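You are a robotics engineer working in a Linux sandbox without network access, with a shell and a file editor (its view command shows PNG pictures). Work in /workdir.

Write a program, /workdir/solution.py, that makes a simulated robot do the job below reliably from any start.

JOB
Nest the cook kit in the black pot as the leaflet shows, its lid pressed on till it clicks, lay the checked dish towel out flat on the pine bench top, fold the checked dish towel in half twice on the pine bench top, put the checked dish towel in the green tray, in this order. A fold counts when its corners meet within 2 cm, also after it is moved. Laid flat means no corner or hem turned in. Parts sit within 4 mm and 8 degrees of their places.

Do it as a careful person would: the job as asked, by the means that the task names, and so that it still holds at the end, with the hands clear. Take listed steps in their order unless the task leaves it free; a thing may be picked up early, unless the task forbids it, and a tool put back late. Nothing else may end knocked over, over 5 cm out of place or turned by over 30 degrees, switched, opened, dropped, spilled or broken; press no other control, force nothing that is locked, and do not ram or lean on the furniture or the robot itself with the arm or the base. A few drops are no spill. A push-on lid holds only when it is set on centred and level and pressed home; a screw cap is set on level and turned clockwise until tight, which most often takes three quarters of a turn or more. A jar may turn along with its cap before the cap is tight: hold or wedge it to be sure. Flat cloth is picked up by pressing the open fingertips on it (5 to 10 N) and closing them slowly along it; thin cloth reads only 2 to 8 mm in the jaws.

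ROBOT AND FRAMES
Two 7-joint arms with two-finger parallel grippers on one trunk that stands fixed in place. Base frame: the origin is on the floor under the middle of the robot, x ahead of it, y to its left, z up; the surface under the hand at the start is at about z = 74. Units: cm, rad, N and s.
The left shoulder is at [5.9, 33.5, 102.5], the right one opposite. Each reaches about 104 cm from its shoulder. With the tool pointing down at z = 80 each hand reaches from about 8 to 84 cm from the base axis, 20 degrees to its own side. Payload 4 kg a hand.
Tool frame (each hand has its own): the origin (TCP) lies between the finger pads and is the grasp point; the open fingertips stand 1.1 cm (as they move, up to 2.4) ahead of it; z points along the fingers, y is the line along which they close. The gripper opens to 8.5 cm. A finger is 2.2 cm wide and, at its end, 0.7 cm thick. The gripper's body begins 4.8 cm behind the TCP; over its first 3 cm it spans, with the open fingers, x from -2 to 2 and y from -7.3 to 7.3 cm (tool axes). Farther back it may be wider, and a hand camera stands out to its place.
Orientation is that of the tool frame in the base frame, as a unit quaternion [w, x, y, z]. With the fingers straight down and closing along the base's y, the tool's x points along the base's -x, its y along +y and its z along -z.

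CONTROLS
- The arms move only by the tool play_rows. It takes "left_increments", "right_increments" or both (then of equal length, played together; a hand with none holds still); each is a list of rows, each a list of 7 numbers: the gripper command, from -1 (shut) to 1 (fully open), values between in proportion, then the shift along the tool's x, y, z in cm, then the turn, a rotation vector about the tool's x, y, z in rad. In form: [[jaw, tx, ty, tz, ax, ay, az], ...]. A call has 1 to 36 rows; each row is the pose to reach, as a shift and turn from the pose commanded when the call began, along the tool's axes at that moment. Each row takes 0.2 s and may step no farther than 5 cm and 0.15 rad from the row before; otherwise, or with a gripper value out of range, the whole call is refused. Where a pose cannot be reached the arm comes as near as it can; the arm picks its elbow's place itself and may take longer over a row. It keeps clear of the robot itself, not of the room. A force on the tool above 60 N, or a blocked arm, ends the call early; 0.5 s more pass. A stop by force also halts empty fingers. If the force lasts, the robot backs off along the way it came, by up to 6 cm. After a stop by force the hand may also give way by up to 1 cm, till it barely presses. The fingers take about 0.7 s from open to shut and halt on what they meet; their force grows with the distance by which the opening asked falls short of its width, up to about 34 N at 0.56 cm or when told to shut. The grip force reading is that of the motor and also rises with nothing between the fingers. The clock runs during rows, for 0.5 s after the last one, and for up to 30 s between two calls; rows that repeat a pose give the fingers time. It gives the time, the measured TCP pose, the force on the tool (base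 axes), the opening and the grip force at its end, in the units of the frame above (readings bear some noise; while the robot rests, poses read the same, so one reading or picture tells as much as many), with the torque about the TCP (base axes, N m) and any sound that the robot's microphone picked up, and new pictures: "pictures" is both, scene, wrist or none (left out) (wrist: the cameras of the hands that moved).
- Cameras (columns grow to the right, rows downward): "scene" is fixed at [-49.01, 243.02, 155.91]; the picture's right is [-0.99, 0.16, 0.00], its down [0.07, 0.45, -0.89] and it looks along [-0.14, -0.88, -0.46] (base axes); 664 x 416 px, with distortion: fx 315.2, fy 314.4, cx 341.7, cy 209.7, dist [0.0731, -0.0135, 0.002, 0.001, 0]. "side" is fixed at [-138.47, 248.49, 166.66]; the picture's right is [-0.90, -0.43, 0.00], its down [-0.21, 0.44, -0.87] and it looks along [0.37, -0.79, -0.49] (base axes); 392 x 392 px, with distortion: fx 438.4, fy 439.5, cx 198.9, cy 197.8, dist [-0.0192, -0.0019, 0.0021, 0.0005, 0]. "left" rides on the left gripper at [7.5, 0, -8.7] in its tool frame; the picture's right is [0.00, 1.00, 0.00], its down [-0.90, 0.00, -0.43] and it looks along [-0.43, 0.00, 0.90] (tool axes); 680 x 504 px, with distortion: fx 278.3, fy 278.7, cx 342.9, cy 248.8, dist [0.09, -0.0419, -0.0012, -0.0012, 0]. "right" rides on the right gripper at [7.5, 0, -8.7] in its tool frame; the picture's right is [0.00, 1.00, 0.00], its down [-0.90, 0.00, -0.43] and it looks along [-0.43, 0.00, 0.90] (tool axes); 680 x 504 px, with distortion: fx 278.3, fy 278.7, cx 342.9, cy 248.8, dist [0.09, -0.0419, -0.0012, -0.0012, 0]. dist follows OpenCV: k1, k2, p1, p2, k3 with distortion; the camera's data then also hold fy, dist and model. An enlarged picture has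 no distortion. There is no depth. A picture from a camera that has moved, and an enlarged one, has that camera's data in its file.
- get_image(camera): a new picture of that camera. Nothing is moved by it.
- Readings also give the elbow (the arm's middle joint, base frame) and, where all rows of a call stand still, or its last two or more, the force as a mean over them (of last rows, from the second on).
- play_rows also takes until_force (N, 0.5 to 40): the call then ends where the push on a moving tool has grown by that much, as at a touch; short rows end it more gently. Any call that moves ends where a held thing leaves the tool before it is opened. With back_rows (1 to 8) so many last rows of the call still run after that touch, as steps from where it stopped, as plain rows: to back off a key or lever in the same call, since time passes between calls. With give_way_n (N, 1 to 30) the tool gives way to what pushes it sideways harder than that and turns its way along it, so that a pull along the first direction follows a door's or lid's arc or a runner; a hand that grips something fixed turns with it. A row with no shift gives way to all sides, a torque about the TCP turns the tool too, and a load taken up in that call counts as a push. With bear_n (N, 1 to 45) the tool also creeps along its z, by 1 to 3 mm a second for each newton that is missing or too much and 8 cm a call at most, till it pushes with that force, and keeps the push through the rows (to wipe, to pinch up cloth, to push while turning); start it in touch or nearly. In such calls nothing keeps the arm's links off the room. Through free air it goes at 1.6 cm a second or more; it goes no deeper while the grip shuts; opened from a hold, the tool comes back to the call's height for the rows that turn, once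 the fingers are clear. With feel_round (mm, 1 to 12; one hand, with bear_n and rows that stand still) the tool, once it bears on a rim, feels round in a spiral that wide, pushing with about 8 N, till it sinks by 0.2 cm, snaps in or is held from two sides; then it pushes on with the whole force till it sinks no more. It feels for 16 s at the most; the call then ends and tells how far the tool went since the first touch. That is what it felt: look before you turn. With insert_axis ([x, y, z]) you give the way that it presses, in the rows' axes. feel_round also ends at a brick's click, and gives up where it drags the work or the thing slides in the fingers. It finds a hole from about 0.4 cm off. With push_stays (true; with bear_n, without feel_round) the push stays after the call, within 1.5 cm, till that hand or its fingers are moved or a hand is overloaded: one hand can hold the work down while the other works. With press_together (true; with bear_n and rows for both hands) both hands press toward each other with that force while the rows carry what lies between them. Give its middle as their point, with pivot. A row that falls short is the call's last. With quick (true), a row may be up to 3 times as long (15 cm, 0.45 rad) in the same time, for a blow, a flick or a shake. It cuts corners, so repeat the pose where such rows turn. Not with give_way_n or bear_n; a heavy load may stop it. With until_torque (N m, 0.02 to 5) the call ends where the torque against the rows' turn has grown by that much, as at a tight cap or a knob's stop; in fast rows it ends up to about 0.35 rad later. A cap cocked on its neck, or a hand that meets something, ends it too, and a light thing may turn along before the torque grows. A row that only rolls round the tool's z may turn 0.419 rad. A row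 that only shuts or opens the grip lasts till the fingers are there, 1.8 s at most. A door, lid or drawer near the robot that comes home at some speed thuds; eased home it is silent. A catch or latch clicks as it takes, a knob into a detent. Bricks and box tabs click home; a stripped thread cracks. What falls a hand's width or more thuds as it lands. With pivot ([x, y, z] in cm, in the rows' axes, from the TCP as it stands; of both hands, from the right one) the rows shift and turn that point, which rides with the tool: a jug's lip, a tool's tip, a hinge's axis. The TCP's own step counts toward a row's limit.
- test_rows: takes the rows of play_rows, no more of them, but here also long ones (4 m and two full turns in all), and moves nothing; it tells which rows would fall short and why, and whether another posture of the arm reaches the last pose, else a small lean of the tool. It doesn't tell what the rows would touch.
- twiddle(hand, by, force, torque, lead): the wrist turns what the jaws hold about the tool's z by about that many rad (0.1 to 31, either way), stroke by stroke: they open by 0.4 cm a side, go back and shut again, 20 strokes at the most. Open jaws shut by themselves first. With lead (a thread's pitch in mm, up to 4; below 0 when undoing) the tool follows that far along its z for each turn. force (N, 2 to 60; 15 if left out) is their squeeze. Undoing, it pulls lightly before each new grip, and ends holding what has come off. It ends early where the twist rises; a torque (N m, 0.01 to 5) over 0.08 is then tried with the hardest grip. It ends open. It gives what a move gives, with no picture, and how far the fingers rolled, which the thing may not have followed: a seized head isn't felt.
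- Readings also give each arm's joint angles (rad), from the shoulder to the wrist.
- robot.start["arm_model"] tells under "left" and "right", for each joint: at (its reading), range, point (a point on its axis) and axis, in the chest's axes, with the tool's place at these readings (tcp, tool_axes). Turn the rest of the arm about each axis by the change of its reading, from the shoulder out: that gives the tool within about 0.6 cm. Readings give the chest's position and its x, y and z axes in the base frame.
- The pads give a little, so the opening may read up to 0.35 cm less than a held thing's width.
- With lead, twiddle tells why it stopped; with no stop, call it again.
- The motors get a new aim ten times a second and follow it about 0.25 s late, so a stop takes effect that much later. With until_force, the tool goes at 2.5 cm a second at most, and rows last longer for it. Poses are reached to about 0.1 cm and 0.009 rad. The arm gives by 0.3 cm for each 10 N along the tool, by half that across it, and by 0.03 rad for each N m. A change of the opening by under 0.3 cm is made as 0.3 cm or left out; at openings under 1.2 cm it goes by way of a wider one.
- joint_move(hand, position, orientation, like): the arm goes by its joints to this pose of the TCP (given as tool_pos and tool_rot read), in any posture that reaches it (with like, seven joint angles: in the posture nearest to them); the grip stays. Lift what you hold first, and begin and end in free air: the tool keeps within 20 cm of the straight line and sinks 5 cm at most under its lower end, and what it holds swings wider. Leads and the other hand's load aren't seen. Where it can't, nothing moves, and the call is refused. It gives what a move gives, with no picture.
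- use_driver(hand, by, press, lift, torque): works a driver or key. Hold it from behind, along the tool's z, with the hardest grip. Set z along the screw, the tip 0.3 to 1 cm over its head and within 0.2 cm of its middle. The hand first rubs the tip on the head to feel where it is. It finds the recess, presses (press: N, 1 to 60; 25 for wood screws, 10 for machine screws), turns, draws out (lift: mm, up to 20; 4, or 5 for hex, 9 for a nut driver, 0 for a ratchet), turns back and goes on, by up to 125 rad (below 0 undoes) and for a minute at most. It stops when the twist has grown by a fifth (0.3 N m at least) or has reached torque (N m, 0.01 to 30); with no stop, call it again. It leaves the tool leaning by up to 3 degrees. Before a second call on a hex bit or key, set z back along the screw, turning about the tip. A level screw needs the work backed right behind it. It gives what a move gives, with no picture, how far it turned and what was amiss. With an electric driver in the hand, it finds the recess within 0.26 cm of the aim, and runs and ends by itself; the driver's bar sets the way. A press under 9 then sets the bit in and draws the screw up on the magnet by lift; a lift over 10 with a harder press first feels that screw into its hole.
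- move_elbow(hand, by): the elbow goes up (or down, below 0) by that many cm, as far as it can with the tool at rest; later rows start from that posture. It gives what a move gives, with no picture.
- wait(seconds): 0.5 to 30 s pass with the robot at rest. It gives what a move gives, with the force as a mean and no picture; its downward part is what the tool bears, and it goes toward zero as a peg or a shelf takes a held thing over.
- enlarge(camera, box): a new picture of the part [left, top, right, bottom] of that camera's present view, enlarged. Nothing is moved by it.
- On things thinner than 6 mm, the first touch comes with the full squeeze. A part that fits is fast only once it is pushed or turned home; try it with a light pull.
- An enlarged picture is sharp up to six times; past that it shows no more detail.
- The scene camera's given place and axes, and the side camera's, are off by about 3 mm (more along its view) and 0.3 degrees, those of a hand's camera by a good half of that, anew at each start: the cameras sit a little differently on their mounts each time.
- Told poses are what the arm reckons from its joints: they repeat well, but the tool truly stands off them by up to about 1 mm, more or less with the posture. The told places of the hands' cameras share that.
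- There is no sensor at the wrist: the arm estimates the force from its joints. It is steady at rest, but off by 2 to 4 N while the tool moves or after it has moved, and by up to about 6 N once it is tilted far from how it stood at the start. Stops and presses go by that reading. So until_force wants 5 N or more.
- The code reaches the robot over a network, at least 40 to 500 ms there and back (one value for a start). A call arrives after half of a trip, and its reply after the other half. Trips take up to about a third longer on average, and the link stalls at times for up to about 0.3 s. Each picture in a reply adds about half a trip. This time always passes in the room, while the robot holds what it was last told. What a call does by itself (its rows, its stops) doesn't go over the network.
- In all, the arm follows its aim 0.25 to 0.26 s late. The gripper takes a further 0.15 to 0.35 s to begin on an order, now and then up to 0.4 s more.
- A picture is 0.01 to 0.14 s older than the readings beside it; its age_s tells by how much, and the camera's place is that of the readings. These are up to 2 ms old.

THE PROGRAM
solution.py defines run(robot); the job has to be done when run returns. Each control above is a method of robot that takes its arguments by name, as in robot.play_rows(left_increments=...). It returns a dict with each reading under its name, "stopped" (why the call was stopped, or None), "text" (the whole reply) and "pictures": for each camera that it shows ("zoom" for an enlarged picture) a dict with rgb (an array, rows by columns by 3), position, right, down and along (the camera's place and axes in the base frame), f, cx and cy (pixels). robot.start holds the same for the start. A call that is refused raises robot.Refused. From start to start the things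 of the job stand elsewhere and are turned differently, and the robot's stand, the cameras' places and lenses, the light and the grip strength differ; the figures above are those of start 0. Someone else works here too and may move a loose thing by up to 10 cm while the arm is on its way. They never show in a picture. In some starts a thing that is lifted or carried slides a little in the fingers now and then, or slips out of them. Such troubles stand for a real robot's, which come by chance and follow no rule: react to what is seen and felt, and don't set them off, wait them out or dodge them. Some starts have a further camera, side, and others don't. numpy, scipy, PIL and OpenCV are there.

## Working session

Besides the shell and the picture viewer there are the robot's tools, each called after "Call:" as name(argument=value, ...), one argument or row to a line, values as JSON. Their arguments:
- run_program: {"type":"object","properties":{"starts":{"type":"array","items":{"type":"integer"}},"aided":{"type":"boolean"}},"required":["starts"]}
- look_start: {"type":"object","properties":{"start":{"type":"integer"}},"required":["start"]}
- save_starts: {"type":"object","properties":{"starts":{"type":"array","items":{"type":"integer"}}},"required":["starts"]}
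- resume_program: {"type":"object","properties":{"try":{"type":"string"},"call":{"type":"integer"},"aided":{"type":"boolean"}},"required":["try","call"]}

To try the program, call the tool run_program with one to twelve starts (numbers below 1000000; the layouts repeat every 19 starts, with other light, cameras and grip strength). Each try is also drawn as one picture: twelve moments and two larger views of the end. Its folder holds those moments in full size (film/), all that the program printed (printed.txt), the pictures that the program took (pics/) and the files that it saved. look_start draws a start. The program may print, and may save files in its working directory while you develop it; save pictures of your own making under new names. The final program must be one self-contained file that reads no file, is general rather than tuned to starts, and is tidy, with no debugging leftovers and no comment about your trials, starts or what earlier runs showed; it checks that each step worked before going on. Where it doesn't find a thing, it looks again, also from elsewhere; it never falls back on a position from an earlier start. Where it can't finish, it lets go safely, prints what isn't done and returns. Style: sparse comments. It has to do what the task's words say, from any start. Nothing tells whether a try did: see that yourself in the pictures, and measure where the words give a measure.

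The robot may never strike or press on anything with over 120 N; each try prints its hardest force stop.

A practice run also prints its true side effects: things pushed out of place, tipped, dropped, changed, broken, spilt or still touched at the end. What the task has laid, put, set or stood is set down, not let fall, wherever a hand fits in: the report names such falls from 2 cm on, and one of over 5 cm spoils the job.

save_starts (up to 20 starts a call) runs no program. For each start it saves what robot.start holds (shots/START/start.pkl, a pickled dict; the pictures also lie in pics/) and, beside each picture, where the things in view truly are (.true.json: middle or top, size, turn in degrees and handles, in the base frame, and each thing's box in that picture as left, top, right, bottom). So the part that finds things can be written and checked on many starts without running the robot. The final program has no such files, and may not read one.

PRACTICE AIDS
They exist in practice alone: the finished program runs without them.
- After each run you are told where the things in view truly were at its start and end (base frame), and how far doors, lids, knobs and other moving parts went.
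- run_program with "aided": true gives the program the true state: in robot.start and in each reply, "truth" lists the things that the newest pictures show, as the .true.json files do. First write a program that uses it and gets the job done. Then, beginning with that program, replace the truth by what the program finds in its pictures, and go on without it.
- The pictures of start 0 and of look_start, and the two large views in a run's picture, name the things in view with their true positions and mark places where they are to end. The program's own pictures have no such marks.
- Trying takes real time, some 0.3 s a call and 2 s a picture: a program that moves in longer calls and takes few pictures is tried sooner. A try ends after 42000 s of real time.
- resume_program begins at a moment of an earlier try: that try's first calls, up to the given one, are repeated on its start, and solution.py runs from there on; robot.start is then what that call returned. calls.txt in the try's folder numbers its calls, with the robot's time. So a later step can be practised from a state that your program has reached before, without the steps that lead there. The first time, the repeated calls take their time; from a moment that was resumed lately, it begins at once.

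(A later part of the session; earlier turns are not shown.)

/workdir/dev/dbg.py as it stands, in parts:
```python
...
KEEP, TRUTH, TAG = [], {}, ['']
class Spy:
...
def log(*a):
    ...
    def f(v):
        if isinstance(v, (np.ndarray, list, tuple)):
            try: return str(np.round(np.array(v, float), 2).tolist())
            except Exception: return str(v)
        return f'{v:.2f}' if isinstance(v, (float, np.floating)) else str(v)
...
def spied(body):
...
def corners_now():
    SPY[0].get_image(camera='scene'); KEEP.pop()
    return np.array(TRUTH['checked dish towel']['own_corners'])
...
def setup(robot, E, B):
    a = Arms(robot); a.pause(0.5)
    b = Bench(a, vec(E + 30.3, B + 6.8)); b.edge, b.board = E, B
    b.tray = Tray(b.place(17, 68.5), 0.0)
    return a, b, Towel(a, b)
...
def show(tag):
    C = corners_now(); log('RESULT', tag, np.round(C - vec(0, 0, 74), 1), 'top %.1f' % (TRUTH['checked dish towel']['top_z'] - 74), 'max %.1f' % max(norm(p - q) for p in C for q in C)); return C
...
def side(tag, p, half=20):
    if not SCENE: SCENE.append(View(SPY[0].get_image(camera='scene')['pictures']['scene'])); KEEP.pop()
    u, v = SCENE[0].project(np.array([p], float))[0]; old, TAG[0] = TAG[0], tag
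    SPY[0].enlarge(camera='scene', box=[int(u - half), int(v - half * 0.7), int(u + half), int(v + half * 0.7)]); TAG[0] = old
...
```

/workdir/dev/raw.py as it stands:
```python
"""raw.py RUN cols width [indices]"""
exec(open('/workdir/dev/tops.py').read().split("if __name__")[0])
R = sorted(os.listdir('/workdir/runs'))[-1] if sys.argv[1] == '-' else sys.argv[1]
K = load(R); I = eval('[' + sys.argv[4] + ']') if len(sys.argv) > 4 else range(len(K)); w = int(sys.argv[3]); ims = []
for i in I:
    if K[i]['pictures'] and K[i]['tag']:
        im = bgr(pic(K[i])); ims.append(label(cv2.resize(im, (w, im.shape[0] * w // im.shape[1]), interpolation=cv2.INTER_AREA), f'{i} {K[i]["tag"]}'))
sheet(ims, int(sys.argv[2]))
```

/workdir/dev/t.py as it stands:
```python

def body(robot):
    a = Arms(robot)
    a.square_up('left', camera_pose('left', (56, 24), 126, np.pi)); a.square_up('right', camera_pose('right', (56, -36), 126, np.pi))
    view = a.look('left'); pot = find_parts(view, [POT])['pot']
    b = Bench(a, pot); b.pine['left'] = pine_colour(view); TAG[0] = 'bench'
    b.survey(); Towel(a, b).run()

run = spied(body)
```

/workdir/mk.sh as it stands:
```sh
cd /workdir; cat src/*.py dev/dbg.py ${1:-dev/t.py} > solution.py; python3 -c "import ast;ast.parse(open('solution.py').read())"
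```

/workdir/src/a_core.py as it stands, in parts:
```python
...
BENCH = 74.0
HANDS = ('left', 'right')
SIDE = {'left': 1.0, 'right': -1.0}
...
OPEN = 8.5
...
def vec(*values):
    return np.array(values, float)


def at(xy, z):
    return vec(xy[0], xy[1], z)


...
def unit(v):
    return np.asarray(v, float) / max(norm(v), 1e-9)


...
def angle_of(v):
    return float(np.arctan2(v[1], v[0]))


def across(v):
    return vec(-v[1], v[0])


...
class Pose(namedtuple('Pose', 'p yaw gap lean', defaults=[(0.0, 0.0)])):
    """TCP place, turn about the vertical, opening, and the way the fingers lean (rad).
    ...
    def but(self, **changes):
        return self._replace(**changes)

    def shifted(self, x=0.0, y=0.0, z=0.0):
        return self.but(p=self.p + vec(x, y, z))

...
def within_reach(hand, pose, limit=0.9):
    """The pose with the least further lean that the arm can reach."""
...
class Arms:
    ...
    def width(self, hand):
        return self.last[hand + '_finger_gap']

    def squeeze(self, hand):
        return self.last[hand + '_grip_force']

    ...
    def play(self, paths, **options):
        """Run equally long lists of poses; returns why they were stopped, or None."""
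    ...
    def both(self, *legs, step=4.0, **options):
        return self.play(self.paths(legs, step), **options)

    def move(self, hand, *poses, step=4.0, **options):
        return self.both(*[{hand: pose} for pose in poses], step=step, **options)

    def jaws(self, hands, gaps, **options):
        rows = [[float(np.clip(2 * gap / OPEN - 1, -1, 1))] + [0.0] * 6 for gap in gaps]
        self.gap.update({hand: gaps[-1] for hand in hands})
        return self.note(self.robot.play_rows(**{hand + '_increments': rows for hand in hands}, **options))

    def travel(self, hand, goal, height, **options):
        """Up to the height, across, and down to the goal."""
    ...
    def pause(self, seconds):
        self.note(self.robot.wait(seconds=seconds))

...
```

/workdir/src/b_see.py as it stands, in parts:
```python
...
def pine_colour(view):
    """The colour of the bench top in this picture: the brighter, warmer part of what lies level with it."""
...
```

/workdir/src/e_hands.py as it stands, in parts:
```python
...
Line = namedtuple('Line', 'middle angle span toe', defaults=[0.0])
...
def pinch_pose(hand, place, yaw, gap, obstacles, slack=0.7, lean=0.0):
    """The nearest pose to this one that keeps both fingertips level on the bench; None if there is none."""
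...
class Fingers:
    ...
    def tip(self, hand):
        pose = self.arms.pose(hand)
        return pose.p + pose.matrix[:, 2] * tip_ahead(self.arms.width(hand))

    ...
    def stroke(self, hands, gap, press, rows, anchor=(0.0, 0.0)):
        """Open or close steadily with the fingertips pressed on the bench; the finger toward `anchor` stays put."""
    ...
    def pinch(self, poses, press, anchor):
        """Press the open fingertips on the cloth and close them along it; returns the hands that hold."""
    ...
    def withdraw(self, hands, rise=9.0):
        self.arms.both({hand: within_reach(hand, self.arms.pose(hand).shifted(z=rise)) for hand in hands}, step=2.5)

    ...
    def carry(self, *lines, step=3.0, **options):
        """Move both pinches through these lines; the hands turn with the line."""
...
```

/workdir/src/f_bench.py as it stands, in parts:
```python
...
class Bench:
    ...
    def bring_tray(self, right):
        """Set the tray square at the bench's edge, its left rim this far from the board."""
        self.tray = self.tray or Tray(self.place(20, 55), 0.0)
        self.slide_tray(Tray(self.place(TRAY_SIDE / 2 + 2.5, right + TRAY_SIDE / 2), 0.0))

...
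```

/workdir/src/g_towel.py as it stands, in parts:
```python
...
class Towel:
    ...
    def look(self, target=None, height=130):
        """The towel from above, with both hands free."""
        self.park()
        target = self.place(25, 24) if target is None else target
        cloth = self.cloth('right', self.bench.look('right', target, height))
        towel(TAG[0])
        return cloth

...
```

View /workdir/v/o.png

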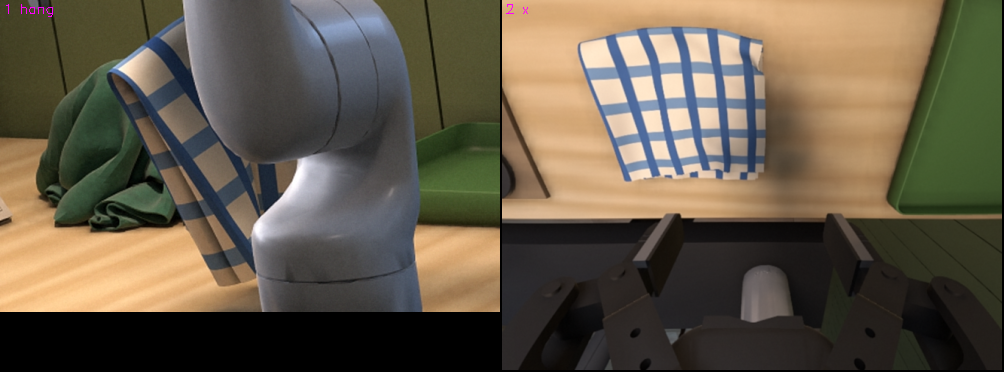

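```bash
cd /workdir && cat >> dev/dbg.py <<'EOF'
def press_slide(a, f, hand, place, yaw, gap, shift, press=3):
    pose = pinch_pose(hand, place, yaw, gap, [], 0.0, 0.0)
    a.travel(hand, within_reach(hand, pose.shifted(z=4)), 88)
    a.move(hand, pose.shifted(z=0.5), step=0.5, until_force=10)
    a.play({hand: [a.pose(hand).but(gap=gap)] * 5}, bear_n=press)
    a.move(hand, a.pose(hand).shifted(*shift), step=0.6, bear_n=press)
    f.withdraw([hand])
EOF
cat > dev/t_c4.py <<'EOF'

def body(robot):
    a, b, t = setup(robot, 21.75, 2.0); t.layers = 2; f = t.fingers; TAG[0] = 'x'; E, B = 21.75, 2.0
    a.travel('right', Pose(vec(50, -36, 95), np.pi, OPEN), 95); a.travel('left', Pose(vec(33, -5, 95), np.pi, OPEN), 95)
    C0 = corners_now()[:, :2]; v = unit(C0[2] + C0[1] - C0[3] - C0[0]); u = -across(v); mid = C0.mean(0) + 1.62 * v
    poses = {'left': pinch_pose('left', mid + 2.2 * u, angle_of(u) + np.pi, GAP, [], 0.0, -0.15), 'right': pinch_pose('right', mid + 18.7 * u, angle_of(u) + np.pi, GAP, [], 0.0, 0.15)}
    a.both({h: within_reach(h, p.shifted(z=10)) for h, p in poses.items()})
    f.pinch(poses, 7, (0, 0)); show('pinched')
    here = f.line(); span = here.span; y0 = B - 27
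    line = lambda x, y, h, an=90: Line(vec(E + x, y, BENCH + h), np.radians(an), span)
    f.carry(here._replace(middle=at(here.middle, BENCH + 21)), line(12, y0, 21), line(-3, y0, 21), step=2.5); a.pause(0.8); show('hang')
    f.carry(line(-3, y0, 13), line(10, y0, 13), step=1.5); show('edge')
    f.carry(line(16, y0 + 4, 13, 135), line(17, y0 + 10, 12, 180), step=1.5); show('turned')
    f.carry(line(17, y0 + 15, 5, 180), line(17, y0 + 20, 2, 180), line(17, y0 + 21, 0.8, 180), step=1.5); show('laid')
    a.jaws(HANDS, [2.0] * 2); a.both({h: a.pose(h).shifted(y=2.6) for h in HANDS}, step=0.7); f.withdraw(HANDS); C = show('folded')
    t.look(C.mean(0)[:2] + vec(11, 8), 106)
    b.pine['right'] = pine_colour(a.look('right')); b.bring_tray(B - C[:, 1].min() + 3); wall = b.tray.centre[1] + 14.5; log('wall', wall)
    C = corners_now(); top = C[:, 1].min()
    press_slide(a, f, 'right', vec(C[:, 0].mean() + 8.5, top + 8.0), np.pi / 2 * 3, 8.0, (0, wall - C[:, 1].max() + 0.3))
    C = show('jogged'); t.look(C.mean(0)[:2] + vec(11, 8), 104); side('jog', (38, -12, 76))

GAP = 6.2
run = spied(body)
EOF
sh mk.sh dev/t_c4.py; grep -n "^BOARD" src/*.py
```

```text
src/c_kit.py:5:BOARD = BENCH + 0.9
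```

Call:
resume_program(
  try="038_start101",
  call=109,
  aided=true,
)

```text
start 101: the program ran to its end; ended at 399 s after 55 calls; force stops 0; side effects: camp tray was pushed out of place; picture: runs/056_start101/film.png
truly, at the start (base frame, cm): windscreen ring middle [52.2, 21.5, 77.7], turned -166.0 degrees; brass dish middle [29.2, 27.1, 75.9], turned 143.0 degrees; purple can stove middle [41.5, 24.5, 77.2], turned -90.0 degrees; orange flame cover middle [41.3, 7.5, 76.7], turned -90.0 degrees; white fuel measure middle [40.5, 16.2, 75.7], turned -90.0 degrees; billy lid middle [31.3, 10.0, 76.3], turned -90.0 degrees; checked dish towel middle [52.2, -15.7, 76.6], its own corners [[53.8, -29.5, 74.1], [48.5, -17.6, 74.1], [58.5, -6.3, 74.1], [48.2, -20.0, 77.8]], 16% lying open; pine bench top top [61.5, -20.5, 74.0], turned 90.0 degrees; camp tray top [43.7, -54.5, 74.4], turned -82.0 degrees; black billy pot middle [52.3, 8.8, 78.8], turned -90.0 degrees; cook kit board middle [42.5, 16.0, 75.0], turned -90.0 degrees
truly, at the end (base frame, cm): windscreen ring middle [52.2, 21.5, 77.7], turned -166.0 degrees; brass dish middle [29.2, 27.1, 75.9], turned 143.0 degrees; purple can stove middle [41.5, 24.5, 77.2], turned -90.0 degrees; orange flame cover middle [41.3, 7.5, 76.7], turned -90.0 degrees; white fuel measure middle [40.5, 16.2, 75.7], turned -90.0 degrees; billy lid middle [31.3, 10.0, 76.3], turned -90.0 degrees; checked dish towel middle [37.9, -16.9, 74.6], its own corners [[28.4, -24.0, 74.1], [27.3, -22.5, 74.8], [26.6, -21.8, 74.1], [28.0, -24.1, 77.7]], 23% lying open; pine bench top top [61.5, -20.5, 74.0], turned 90.0 degrees; camp tray top [38.8, -38.6, 74.4], turned -90.0 degrees; cook kit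 board middle [42.5, 16.0, 75.0], turned -90.0 degrees; green tray middle [38.8, -38.6, 75.5], turned -90.0 degrees; black billy pot middle [52.3, 8.8, 78.8], turned -90.0 degrees
truly, parts that move: brown kit box right side turns from 90 (shut) to 0 (open) degrees: 0 at the start, 0 to 0 on the way, 0 at the end
```

```bash
cd /workdir && cut -c1-200 runs/056*/log.txt | head -40; python3 dev/raw.py - 3 500 "1,-2,-1"
```

```text
[10 306s p0]   pinched l 1.20/27 r 1.16/27
[11 312s p0]   pinched l 1.24/26 r 0.72/4
[12 316s p0]   pinched l 1.24/27 r 0.44/28
[13 318s p0]   pinched l 1.20/27 r 0.44/28
[15 320s p0] RESULT pinched [[29.9, -37.5, 0.1], [29.4, -6.9, 0.1], [29.2, -6.4, 0.7], [29.9, -36.6, 0.3]] top 3.2 max 31.1
[19 331s p0] RESULT hang [[18.4, -16.3, 2.3], [18.3, -14.5, 7.6], [19.8, -14.7, 7.4], [18.3, -15.1, 4.5]] top 23.8 max 5.6
[21 335s p0] RESULT edge [[23.8, -15.6, 0.1], [29.5, -14.5, 0.3], [30.0, -14.5, 0.1], [26.0, -14.6, 0.1]] top 15.8 max 6.3
[23 341s p0] RESULT turned [[28.1, -22.2, 0.1], [27.9, -16.1, 0.2], [28.9, -13.4, 0.1], [27.5, -20.0, 0.1]] top 14.9 max 8.8
[25 344s p0] RESULT laid [[29.7, -22.1, 0.1], [28.0, -16.0, 0.5], [27.6, -15.1, 0.1], [28.6, -19.9, 0.1]] top 4.0 max 7.3
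[29 350s p0] RESULT folded [[28.0, -19.9, 0.1], [26.9, -13.7, 0.4], [26.5, -12.9, 0.1], [27.1, -17.5, 0.1]] top 2.0 max 7.2
[32 356s p1] x towel 28,-20,0.1 27,-14,0.4 26,-13,0.1 27,-18,0.1 0.30 top 2.0 sides 2.6 6.3 0.9 4.6
[35 360s p3]   tray [38.8, -67.0] [29.2, 28.4] 0.00 true [39.0, -66.6, 74.4] -90.00
[38 368s p3]   rim 0.28 23.40
[43 378s p4]   tray [38.6, -37.6] [28.4, 28.4] 0.00 true [38.7, -37.4, 74.4] -90.00
[43 378s p4] wall -23.10
[50 393s p4] RESULT jogged [[28.4, -24.0, 0.1], [27.3, -22.5, 0.8], [26.6, -21.8, 0.1], [28.0, -24.1, 3.7]] top 4.7 max 4.5
[53 398s p5] x towel 28,-24,0.1 27,-22,0.8 27,-22,0.1 28,-24,3.7 0.23 top 4.7 sides 3.6 2.0 1.2 4.5
```

View /workdir/v/o.png

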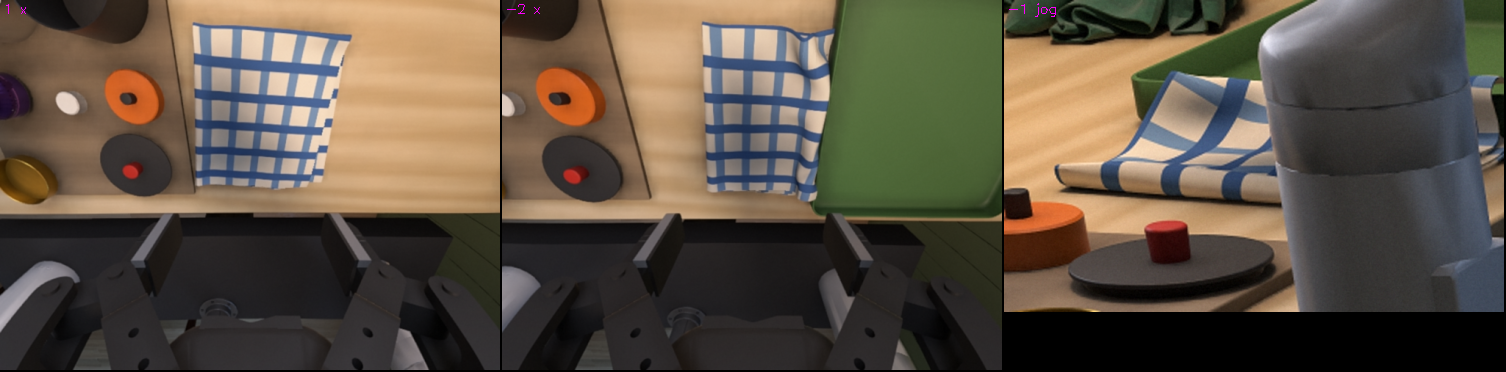

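```bash
cd /workdir && cat >> dev/dbg.py <<'EOF'
def restore(a, f, spots=(10.5,)):
    for along in spots:
        C = corners_now()[:, :2]; L, R = (C[1] + C[2]) / 2, (C[0] + C[3]) / 2
        places = {'left': L + vec(along, -2.5), 'right': R + vec(along, 2.5)}
        poses = {h: pinch_pose(h, p, SIDE[h] * np.pi / 2, 8.4, [], 0.0, -0.15) for h, p in places.items()}
        a.both({h: within_reach(h, a.pose(h).but(p=p.p + vec(0, 6 * SIDE[h], 9))) for h, p in poses.items()})
        a.both(*[{h: within_reach(h, p.shifted(y=y * SIDE[h], z=r)) for h, p in poses.items()} for y, r in ((6, 9), (0, 9), (0, 2))])
        a.both({h: p.shifted(z=0.3) for h, p in poses.items()}, step=0.7, until_force=10)
        a.play({h: [a.pose(h).but(gap=8.4)] * 5 for h in HANDS}, bear_n=3)
        goal = {'left': vec(29.3, -22 + 18.2), 'right': vec(29.3, -22 - 18.2)}
        a.both({h: a.pose(h).shifted(*(goal[h] - c)) for h, c in zip(HANDS, (L, R))}, step=1.0, bear_n=3)
        f.withdraw(HANDS)
        if np.ptp(corners_now()[:, 1]) > 35: break
EOF
cat > dev/t_c5.py <<'EOF'

def trial(a, f, gap, offset, press):
    C0 = corners_now()[:, :2]; v = unit(C0[2] + C0[1] - C0[3] - C0[0]); u = -across(v); mid = C0.mean(0) + offset * v
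    ridge = angle_of(u); show('start')
    poses = {'left': pinch_pose('left', mid + 2.0 * u, ridge, gap, [], 0.0, 0), 'right': pinch_pose('right', mid + 18.6 * u, ridge + np.pi, gap, [], 0.0, 0)}
    a.both(*[{h: within_reach(h, p.shifted(y=y * SIDE[h], z=r)) for h, p in poses.items()} for y, r in ((20, 9), (0, 9), (0, 3))])
    a.both({h: p.shifted(z=0.2) for h, p in poses.items()}, step=0.5, until_force=12)
    a.play({h: [a.pose(h).but(gap=gap)] * 7 for h in HANDS}, bear_n=press)
    for g in (gap - 1.2, gap * 0.6, 3.0, 2.0, 0.0):
        f.stroke(HANDS, g, press, 2); TAG[0] = '%.1f %.1f w%.1f' % (gap, offset, a.width('left')); a.look('left', (250, 235, 435, 375))
        C = corners_now(); log(g, [a.width(h) for h in HANDS], [a.squeeze(h) for h in HANDS], C[:, 1] - C0[:, 1], TRUTH['checked dish towel']['top_z'] - 74, [f.tip(h)[2] - 74 for h in HANDS])
    a.both({h: a.pose(h).shifted(z=10) for h in HANDS}, step=1.5); TAG[0] = 'up w%.1f' % a.width('left'); a.look('left', (250, 235, 435, 375))
    C = corners_now()[:, :2] - f.tip('left')[:2]; U, V = C @ u, C @ v
    log('RESULT', (gap, offset, press), [a.width(h) for h in HANDS], 'outer mis %.1f skew %.1f' % (V[2] + V[3], U[2] - U[3]), 'inner mis %.1f skew %.1f' % (V[1] + V[0], U[1] - U[0]), 'in-out %.1f' % ((V[1] - V[0]) - (V[2] - V[3])))
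    a.both({h: a.pose(h).shifted(z=-9.8) for h in HANDS}, step=1.5)
    a.jaws(HANDS, [2, 4, 6.0]); f.withdraw(HANDS); restore(a, f, (10.5, 6, 15))

def body(robot):
    a, b, t = setup(robot, 21.75, 2.0); t.layers = 2; f = t.fingers
    a.travel('right', Pose(vec(50, -42, 95), np.pi, OPEN), 95); a.travel('left', Pose(vec(35, 0, 95), 0.5, OPEN), 95)
    for config in [(6.5, 0, 7), (8.4, 0, 7), (5.2, 0, 7), (6.5, 0, 3)]:
        trial(a, f, *config)
run = spied(body)
EOF
sh mk.sh dev/t_c5.py
```

```text
(no output)
```

Call:
resume_program(
  try="038_start101",
  call=109,
  aided=true,
)

```text
start 101: the program ran to its end; ended at 591 s after 196 calls; force stops 0; side effects: camp tray was pushed out of place; picture: runs/057_start101/film.png
truly, at the start (base frame, cm): windscreen ring middle [52.2, 21.5, 77.7], turned -166.0 degrees; brass dish middle [29.2, 27.1, 75.9], turned 143.0 degrees; purple can stove middle [41.5, 24.5, 77.2], turned -90.0 degrees; orange flame cover middle [41.3, 7.5, 76.7], turned -90.0 degrees; white fuel measure middle [40.5, 16.2, 75.7], turned -90.0 degrees; billy lid middle [31.3, 10.0, 76.3], turned -90.0 degrees; checked dish towel middle [52.2, -15.7, 76.6], its own corners [[53.8, -29.5, 74.1], [48.5, -17.6, 74.1], [58.5, -6.3, 74.1], [48.2, -20.0, 77.8]], 16% lying open; pine bench top top [61.5, -20.5, 74.0], turned 90.0 degrees; camp tray top [43.7, -54.5, 74.4], turned -82.0 degrees; black billy pot middle [52.3, 8.8, 78.8], turned -90.0 degrees; cook kit board middle [42.5, 16.0, 75.0], turned -90.0 degrees
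truly, at the end (base frame, cm): windscreen ring middle [52.2, 21.5, 77.7], turned -166.0 degrees; brass dish middle [29.2, 27.1, 75.9], turned 143.0 degrees; purple can stove middle [41.5, 24.5, 77.2], turned -90.0 degrees; orange flame cover middle [41.3, 7.5, 76.7], turned -90.0 degrees; white fuel measure middle [40.5, 16.2, 75.7], turned -90.0 degrees; billy lid middle [31.3, 10.0, 76.3], turned -90.0 degrees; checked dish towel middle [38.5, -20.0, 74.4], its own corners [[29.4, -39.3, 74.1], [27.7, -4.9, 74.1], [29.7, -3.9, 74.9], [30.5, -38.9, 74.3]], 44% lying open; pine bench top top [61.5, -20.5, 74.0], turned 90.0 degrees; camp tray top [39.0, -66.6, 74.4], turned -90.0 degrees; black billy pot middle [52.3, 8.8, 78.8], turned -90.0 degrees; cook kit board middle [42.5, 16.0, 75.0], turned -90.0 degrees; green tray middle [39.0, -66.6, 75.5], turned -90.0 degrees; green camp t-shirt middle [71.1, -56.0, 77.5], its own corners (two of the hem, then the upper outer ends) [[79.2, -56.4, 74.2], [71.6, -58.3, 74.1], [69.5, -46.1, 74.1], [77.2, -63.3, 74.3]], the middle of its top edge [62.0, -50.7, 74.2], 17% lying open; spacer sleeve middle [47.5, -4.5, 44.8], turned -90.0 degrees
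```

```bash
cd /workdir && cut -d']' -f2- runs/057*/log.txt | cut -c1-150 | head -40; python3 dev/raw.py - 6 300
```

```text
 RESULT start [[29.3, -40.0, 0.1], [29.4, -4.4, 0.1], [29.3, -3.8, 0.7], [29.3, -39.0, 0.3]] top 0.9 max 36.2
 5.30 [5.36, 5.24] [2.7, 3.0] [0.5, -0.7, -0.7, 0.5] 1.70 [0.22, 0.15]
 3.90 [3.92, 3.88] [2.2, 2.3] [1.2, -1.5, -1.5, 1.1] 2.40 [0.26, 0.16]
 3.00 [3.0, 3.04] [1.2, 2.5] [1.7, -2.0, -2.0, 1.6] 2.90 [0.25, 0.16]
 2.00 [2.04, 1.96] [1.3, 2.0] [2.1, -2.3, -2.4, 2.1] 3.00 [0.24, 0.14]
 0.00 [0.44, 0.52] [7.8, 4.9] [2.2, -2.8, -3.2, 2.6] 3.10 [0.24, 0.16]
 RESULT [6.5, 0.0, 7.0] [0.44, 0.36] outer mis -0.4 skew -1.0 inner mis -2.1 skew -0.9 in-out 1.3
 RESULT start [[29.3, -38.9, 0.1], [29.2, -6.0, 0.1], [28.9, -5.4, 0.7], [29.1, -37.6, 0.2]] top 2.0 max 33.5
 7.20 [7.24, 7.36] [2.8, 4.8] [0.3, 0.6, 0.6, 0.3] 2.30 [0.25, 0.15]
 5.04 [5.04, 5.08] [3.0, 4.7] [1.4, -0.3, -0.5, 1.3] 2.80 [0.23, 0.15]
 3.00 [2.96, 3.0] [2.0, 2.2] [2.4, -1.3, -1.5, 2.4] 3.00 [0.22, 0.16]
 2.00 [2.0, 1.96] [1.7, 2.0] [2.7, -1.6, -1.9, 2.6] 3.30 [0.25, 0.19]
 0.00 [1.08, 0.88] [25.9, 18.9] [2.7, -2.0, -2.4, 2.6] 3.30 [0.25, 0.2]
 RESULT [8.4, 0.0, 7.0] [1.08, 0.48] outer mis 1.5 skew -0.2 inner mis 0.1 skew -0.2 in-out 1.0
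    !! stopped in row 2 (right hand): the held thing left the tool; the commanded pose is now the measured one
 RESULT start [[31.7, -30.8, 0.1], [29.4, -8.3, 0.1], [29.0, -6.2, 0.6], [31.2, -29.7, 0.2]] top 3.3 max 24.8
 4.00 [4.0, 4.0] [1.9, 1.7] [0.4, 0.0, 0.0, 0.4] 3.10 [0.5, 0.4]
 3.12 [3.12, 3.24] [1.3, 1.4] [0.8, -0.3, -0.3, 0.8] 3.10 [0.5, 0.44]
 3.00 [3.0, 2.96] [0.9, 1.7] [1.0, -0.4, -0.4, 0.9] 3.10 [0.51, 0.43]
 2.00 [2.0, 2.0] [0.9, 1.1] [1.4, -0.5, -0.5, 1.4] 3.20 [0.5, 0.43]
 0.00 [0.44, 0.44] [27.9, 27.4] [1.8, -0.5, -0.5, 1.8] 3.20 [0.53, 0.36]
 RESULT [5.2, 0.0, 7.0] [0.44, 0.4] outer mis 5.2 skew 2.5 inner mis 2.0 skew 2.2 in-out -0.4
    !! stopped in row 3 (right hand): the held thing left the tool; the commanded pose is now the measured one
 RESULT start [[31.6, -40.2, 0.1], [31.6, -6.3, 0.1], [33.8, -5.7, 0.7], [33.3, -39.1, 0.3]] top 9.0 max 34.6
 5.30 [5.2, 5.32] [1.1, 0.0] [0.2, -0.2, 0.3, 2.9] 5.40 [0.21, -0.01]
 3.90 [3.8, 3.96] [1.0, 0.7] [0.9, -1.1, -0.5, 3.5] 5.50 [0.26, -0.01]
 3.00 [2.96, 3.0] [0.3, 0.2] [1.3, -1.7, -1.0, 3.9] 5.50 [0.27, -0.0]
 2.00 [2.0, 1.92] [0.2, 0.1] [1.6, -2.0, -1.3, 4.2] 5.50 [0.27, -0.02]
 0.00 [0.4, 0.0] [9.3, 0.6] [1.5, -2.6, -2.8, 4.2] 5.50 [0.28, -0.01]
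 RESULT [6.5, 0.0, 3.0] [0.4, 0.0] outer mis -1.4 skew -4.4 inner mis -3.0 skew -2.3 in-out -0.2
```

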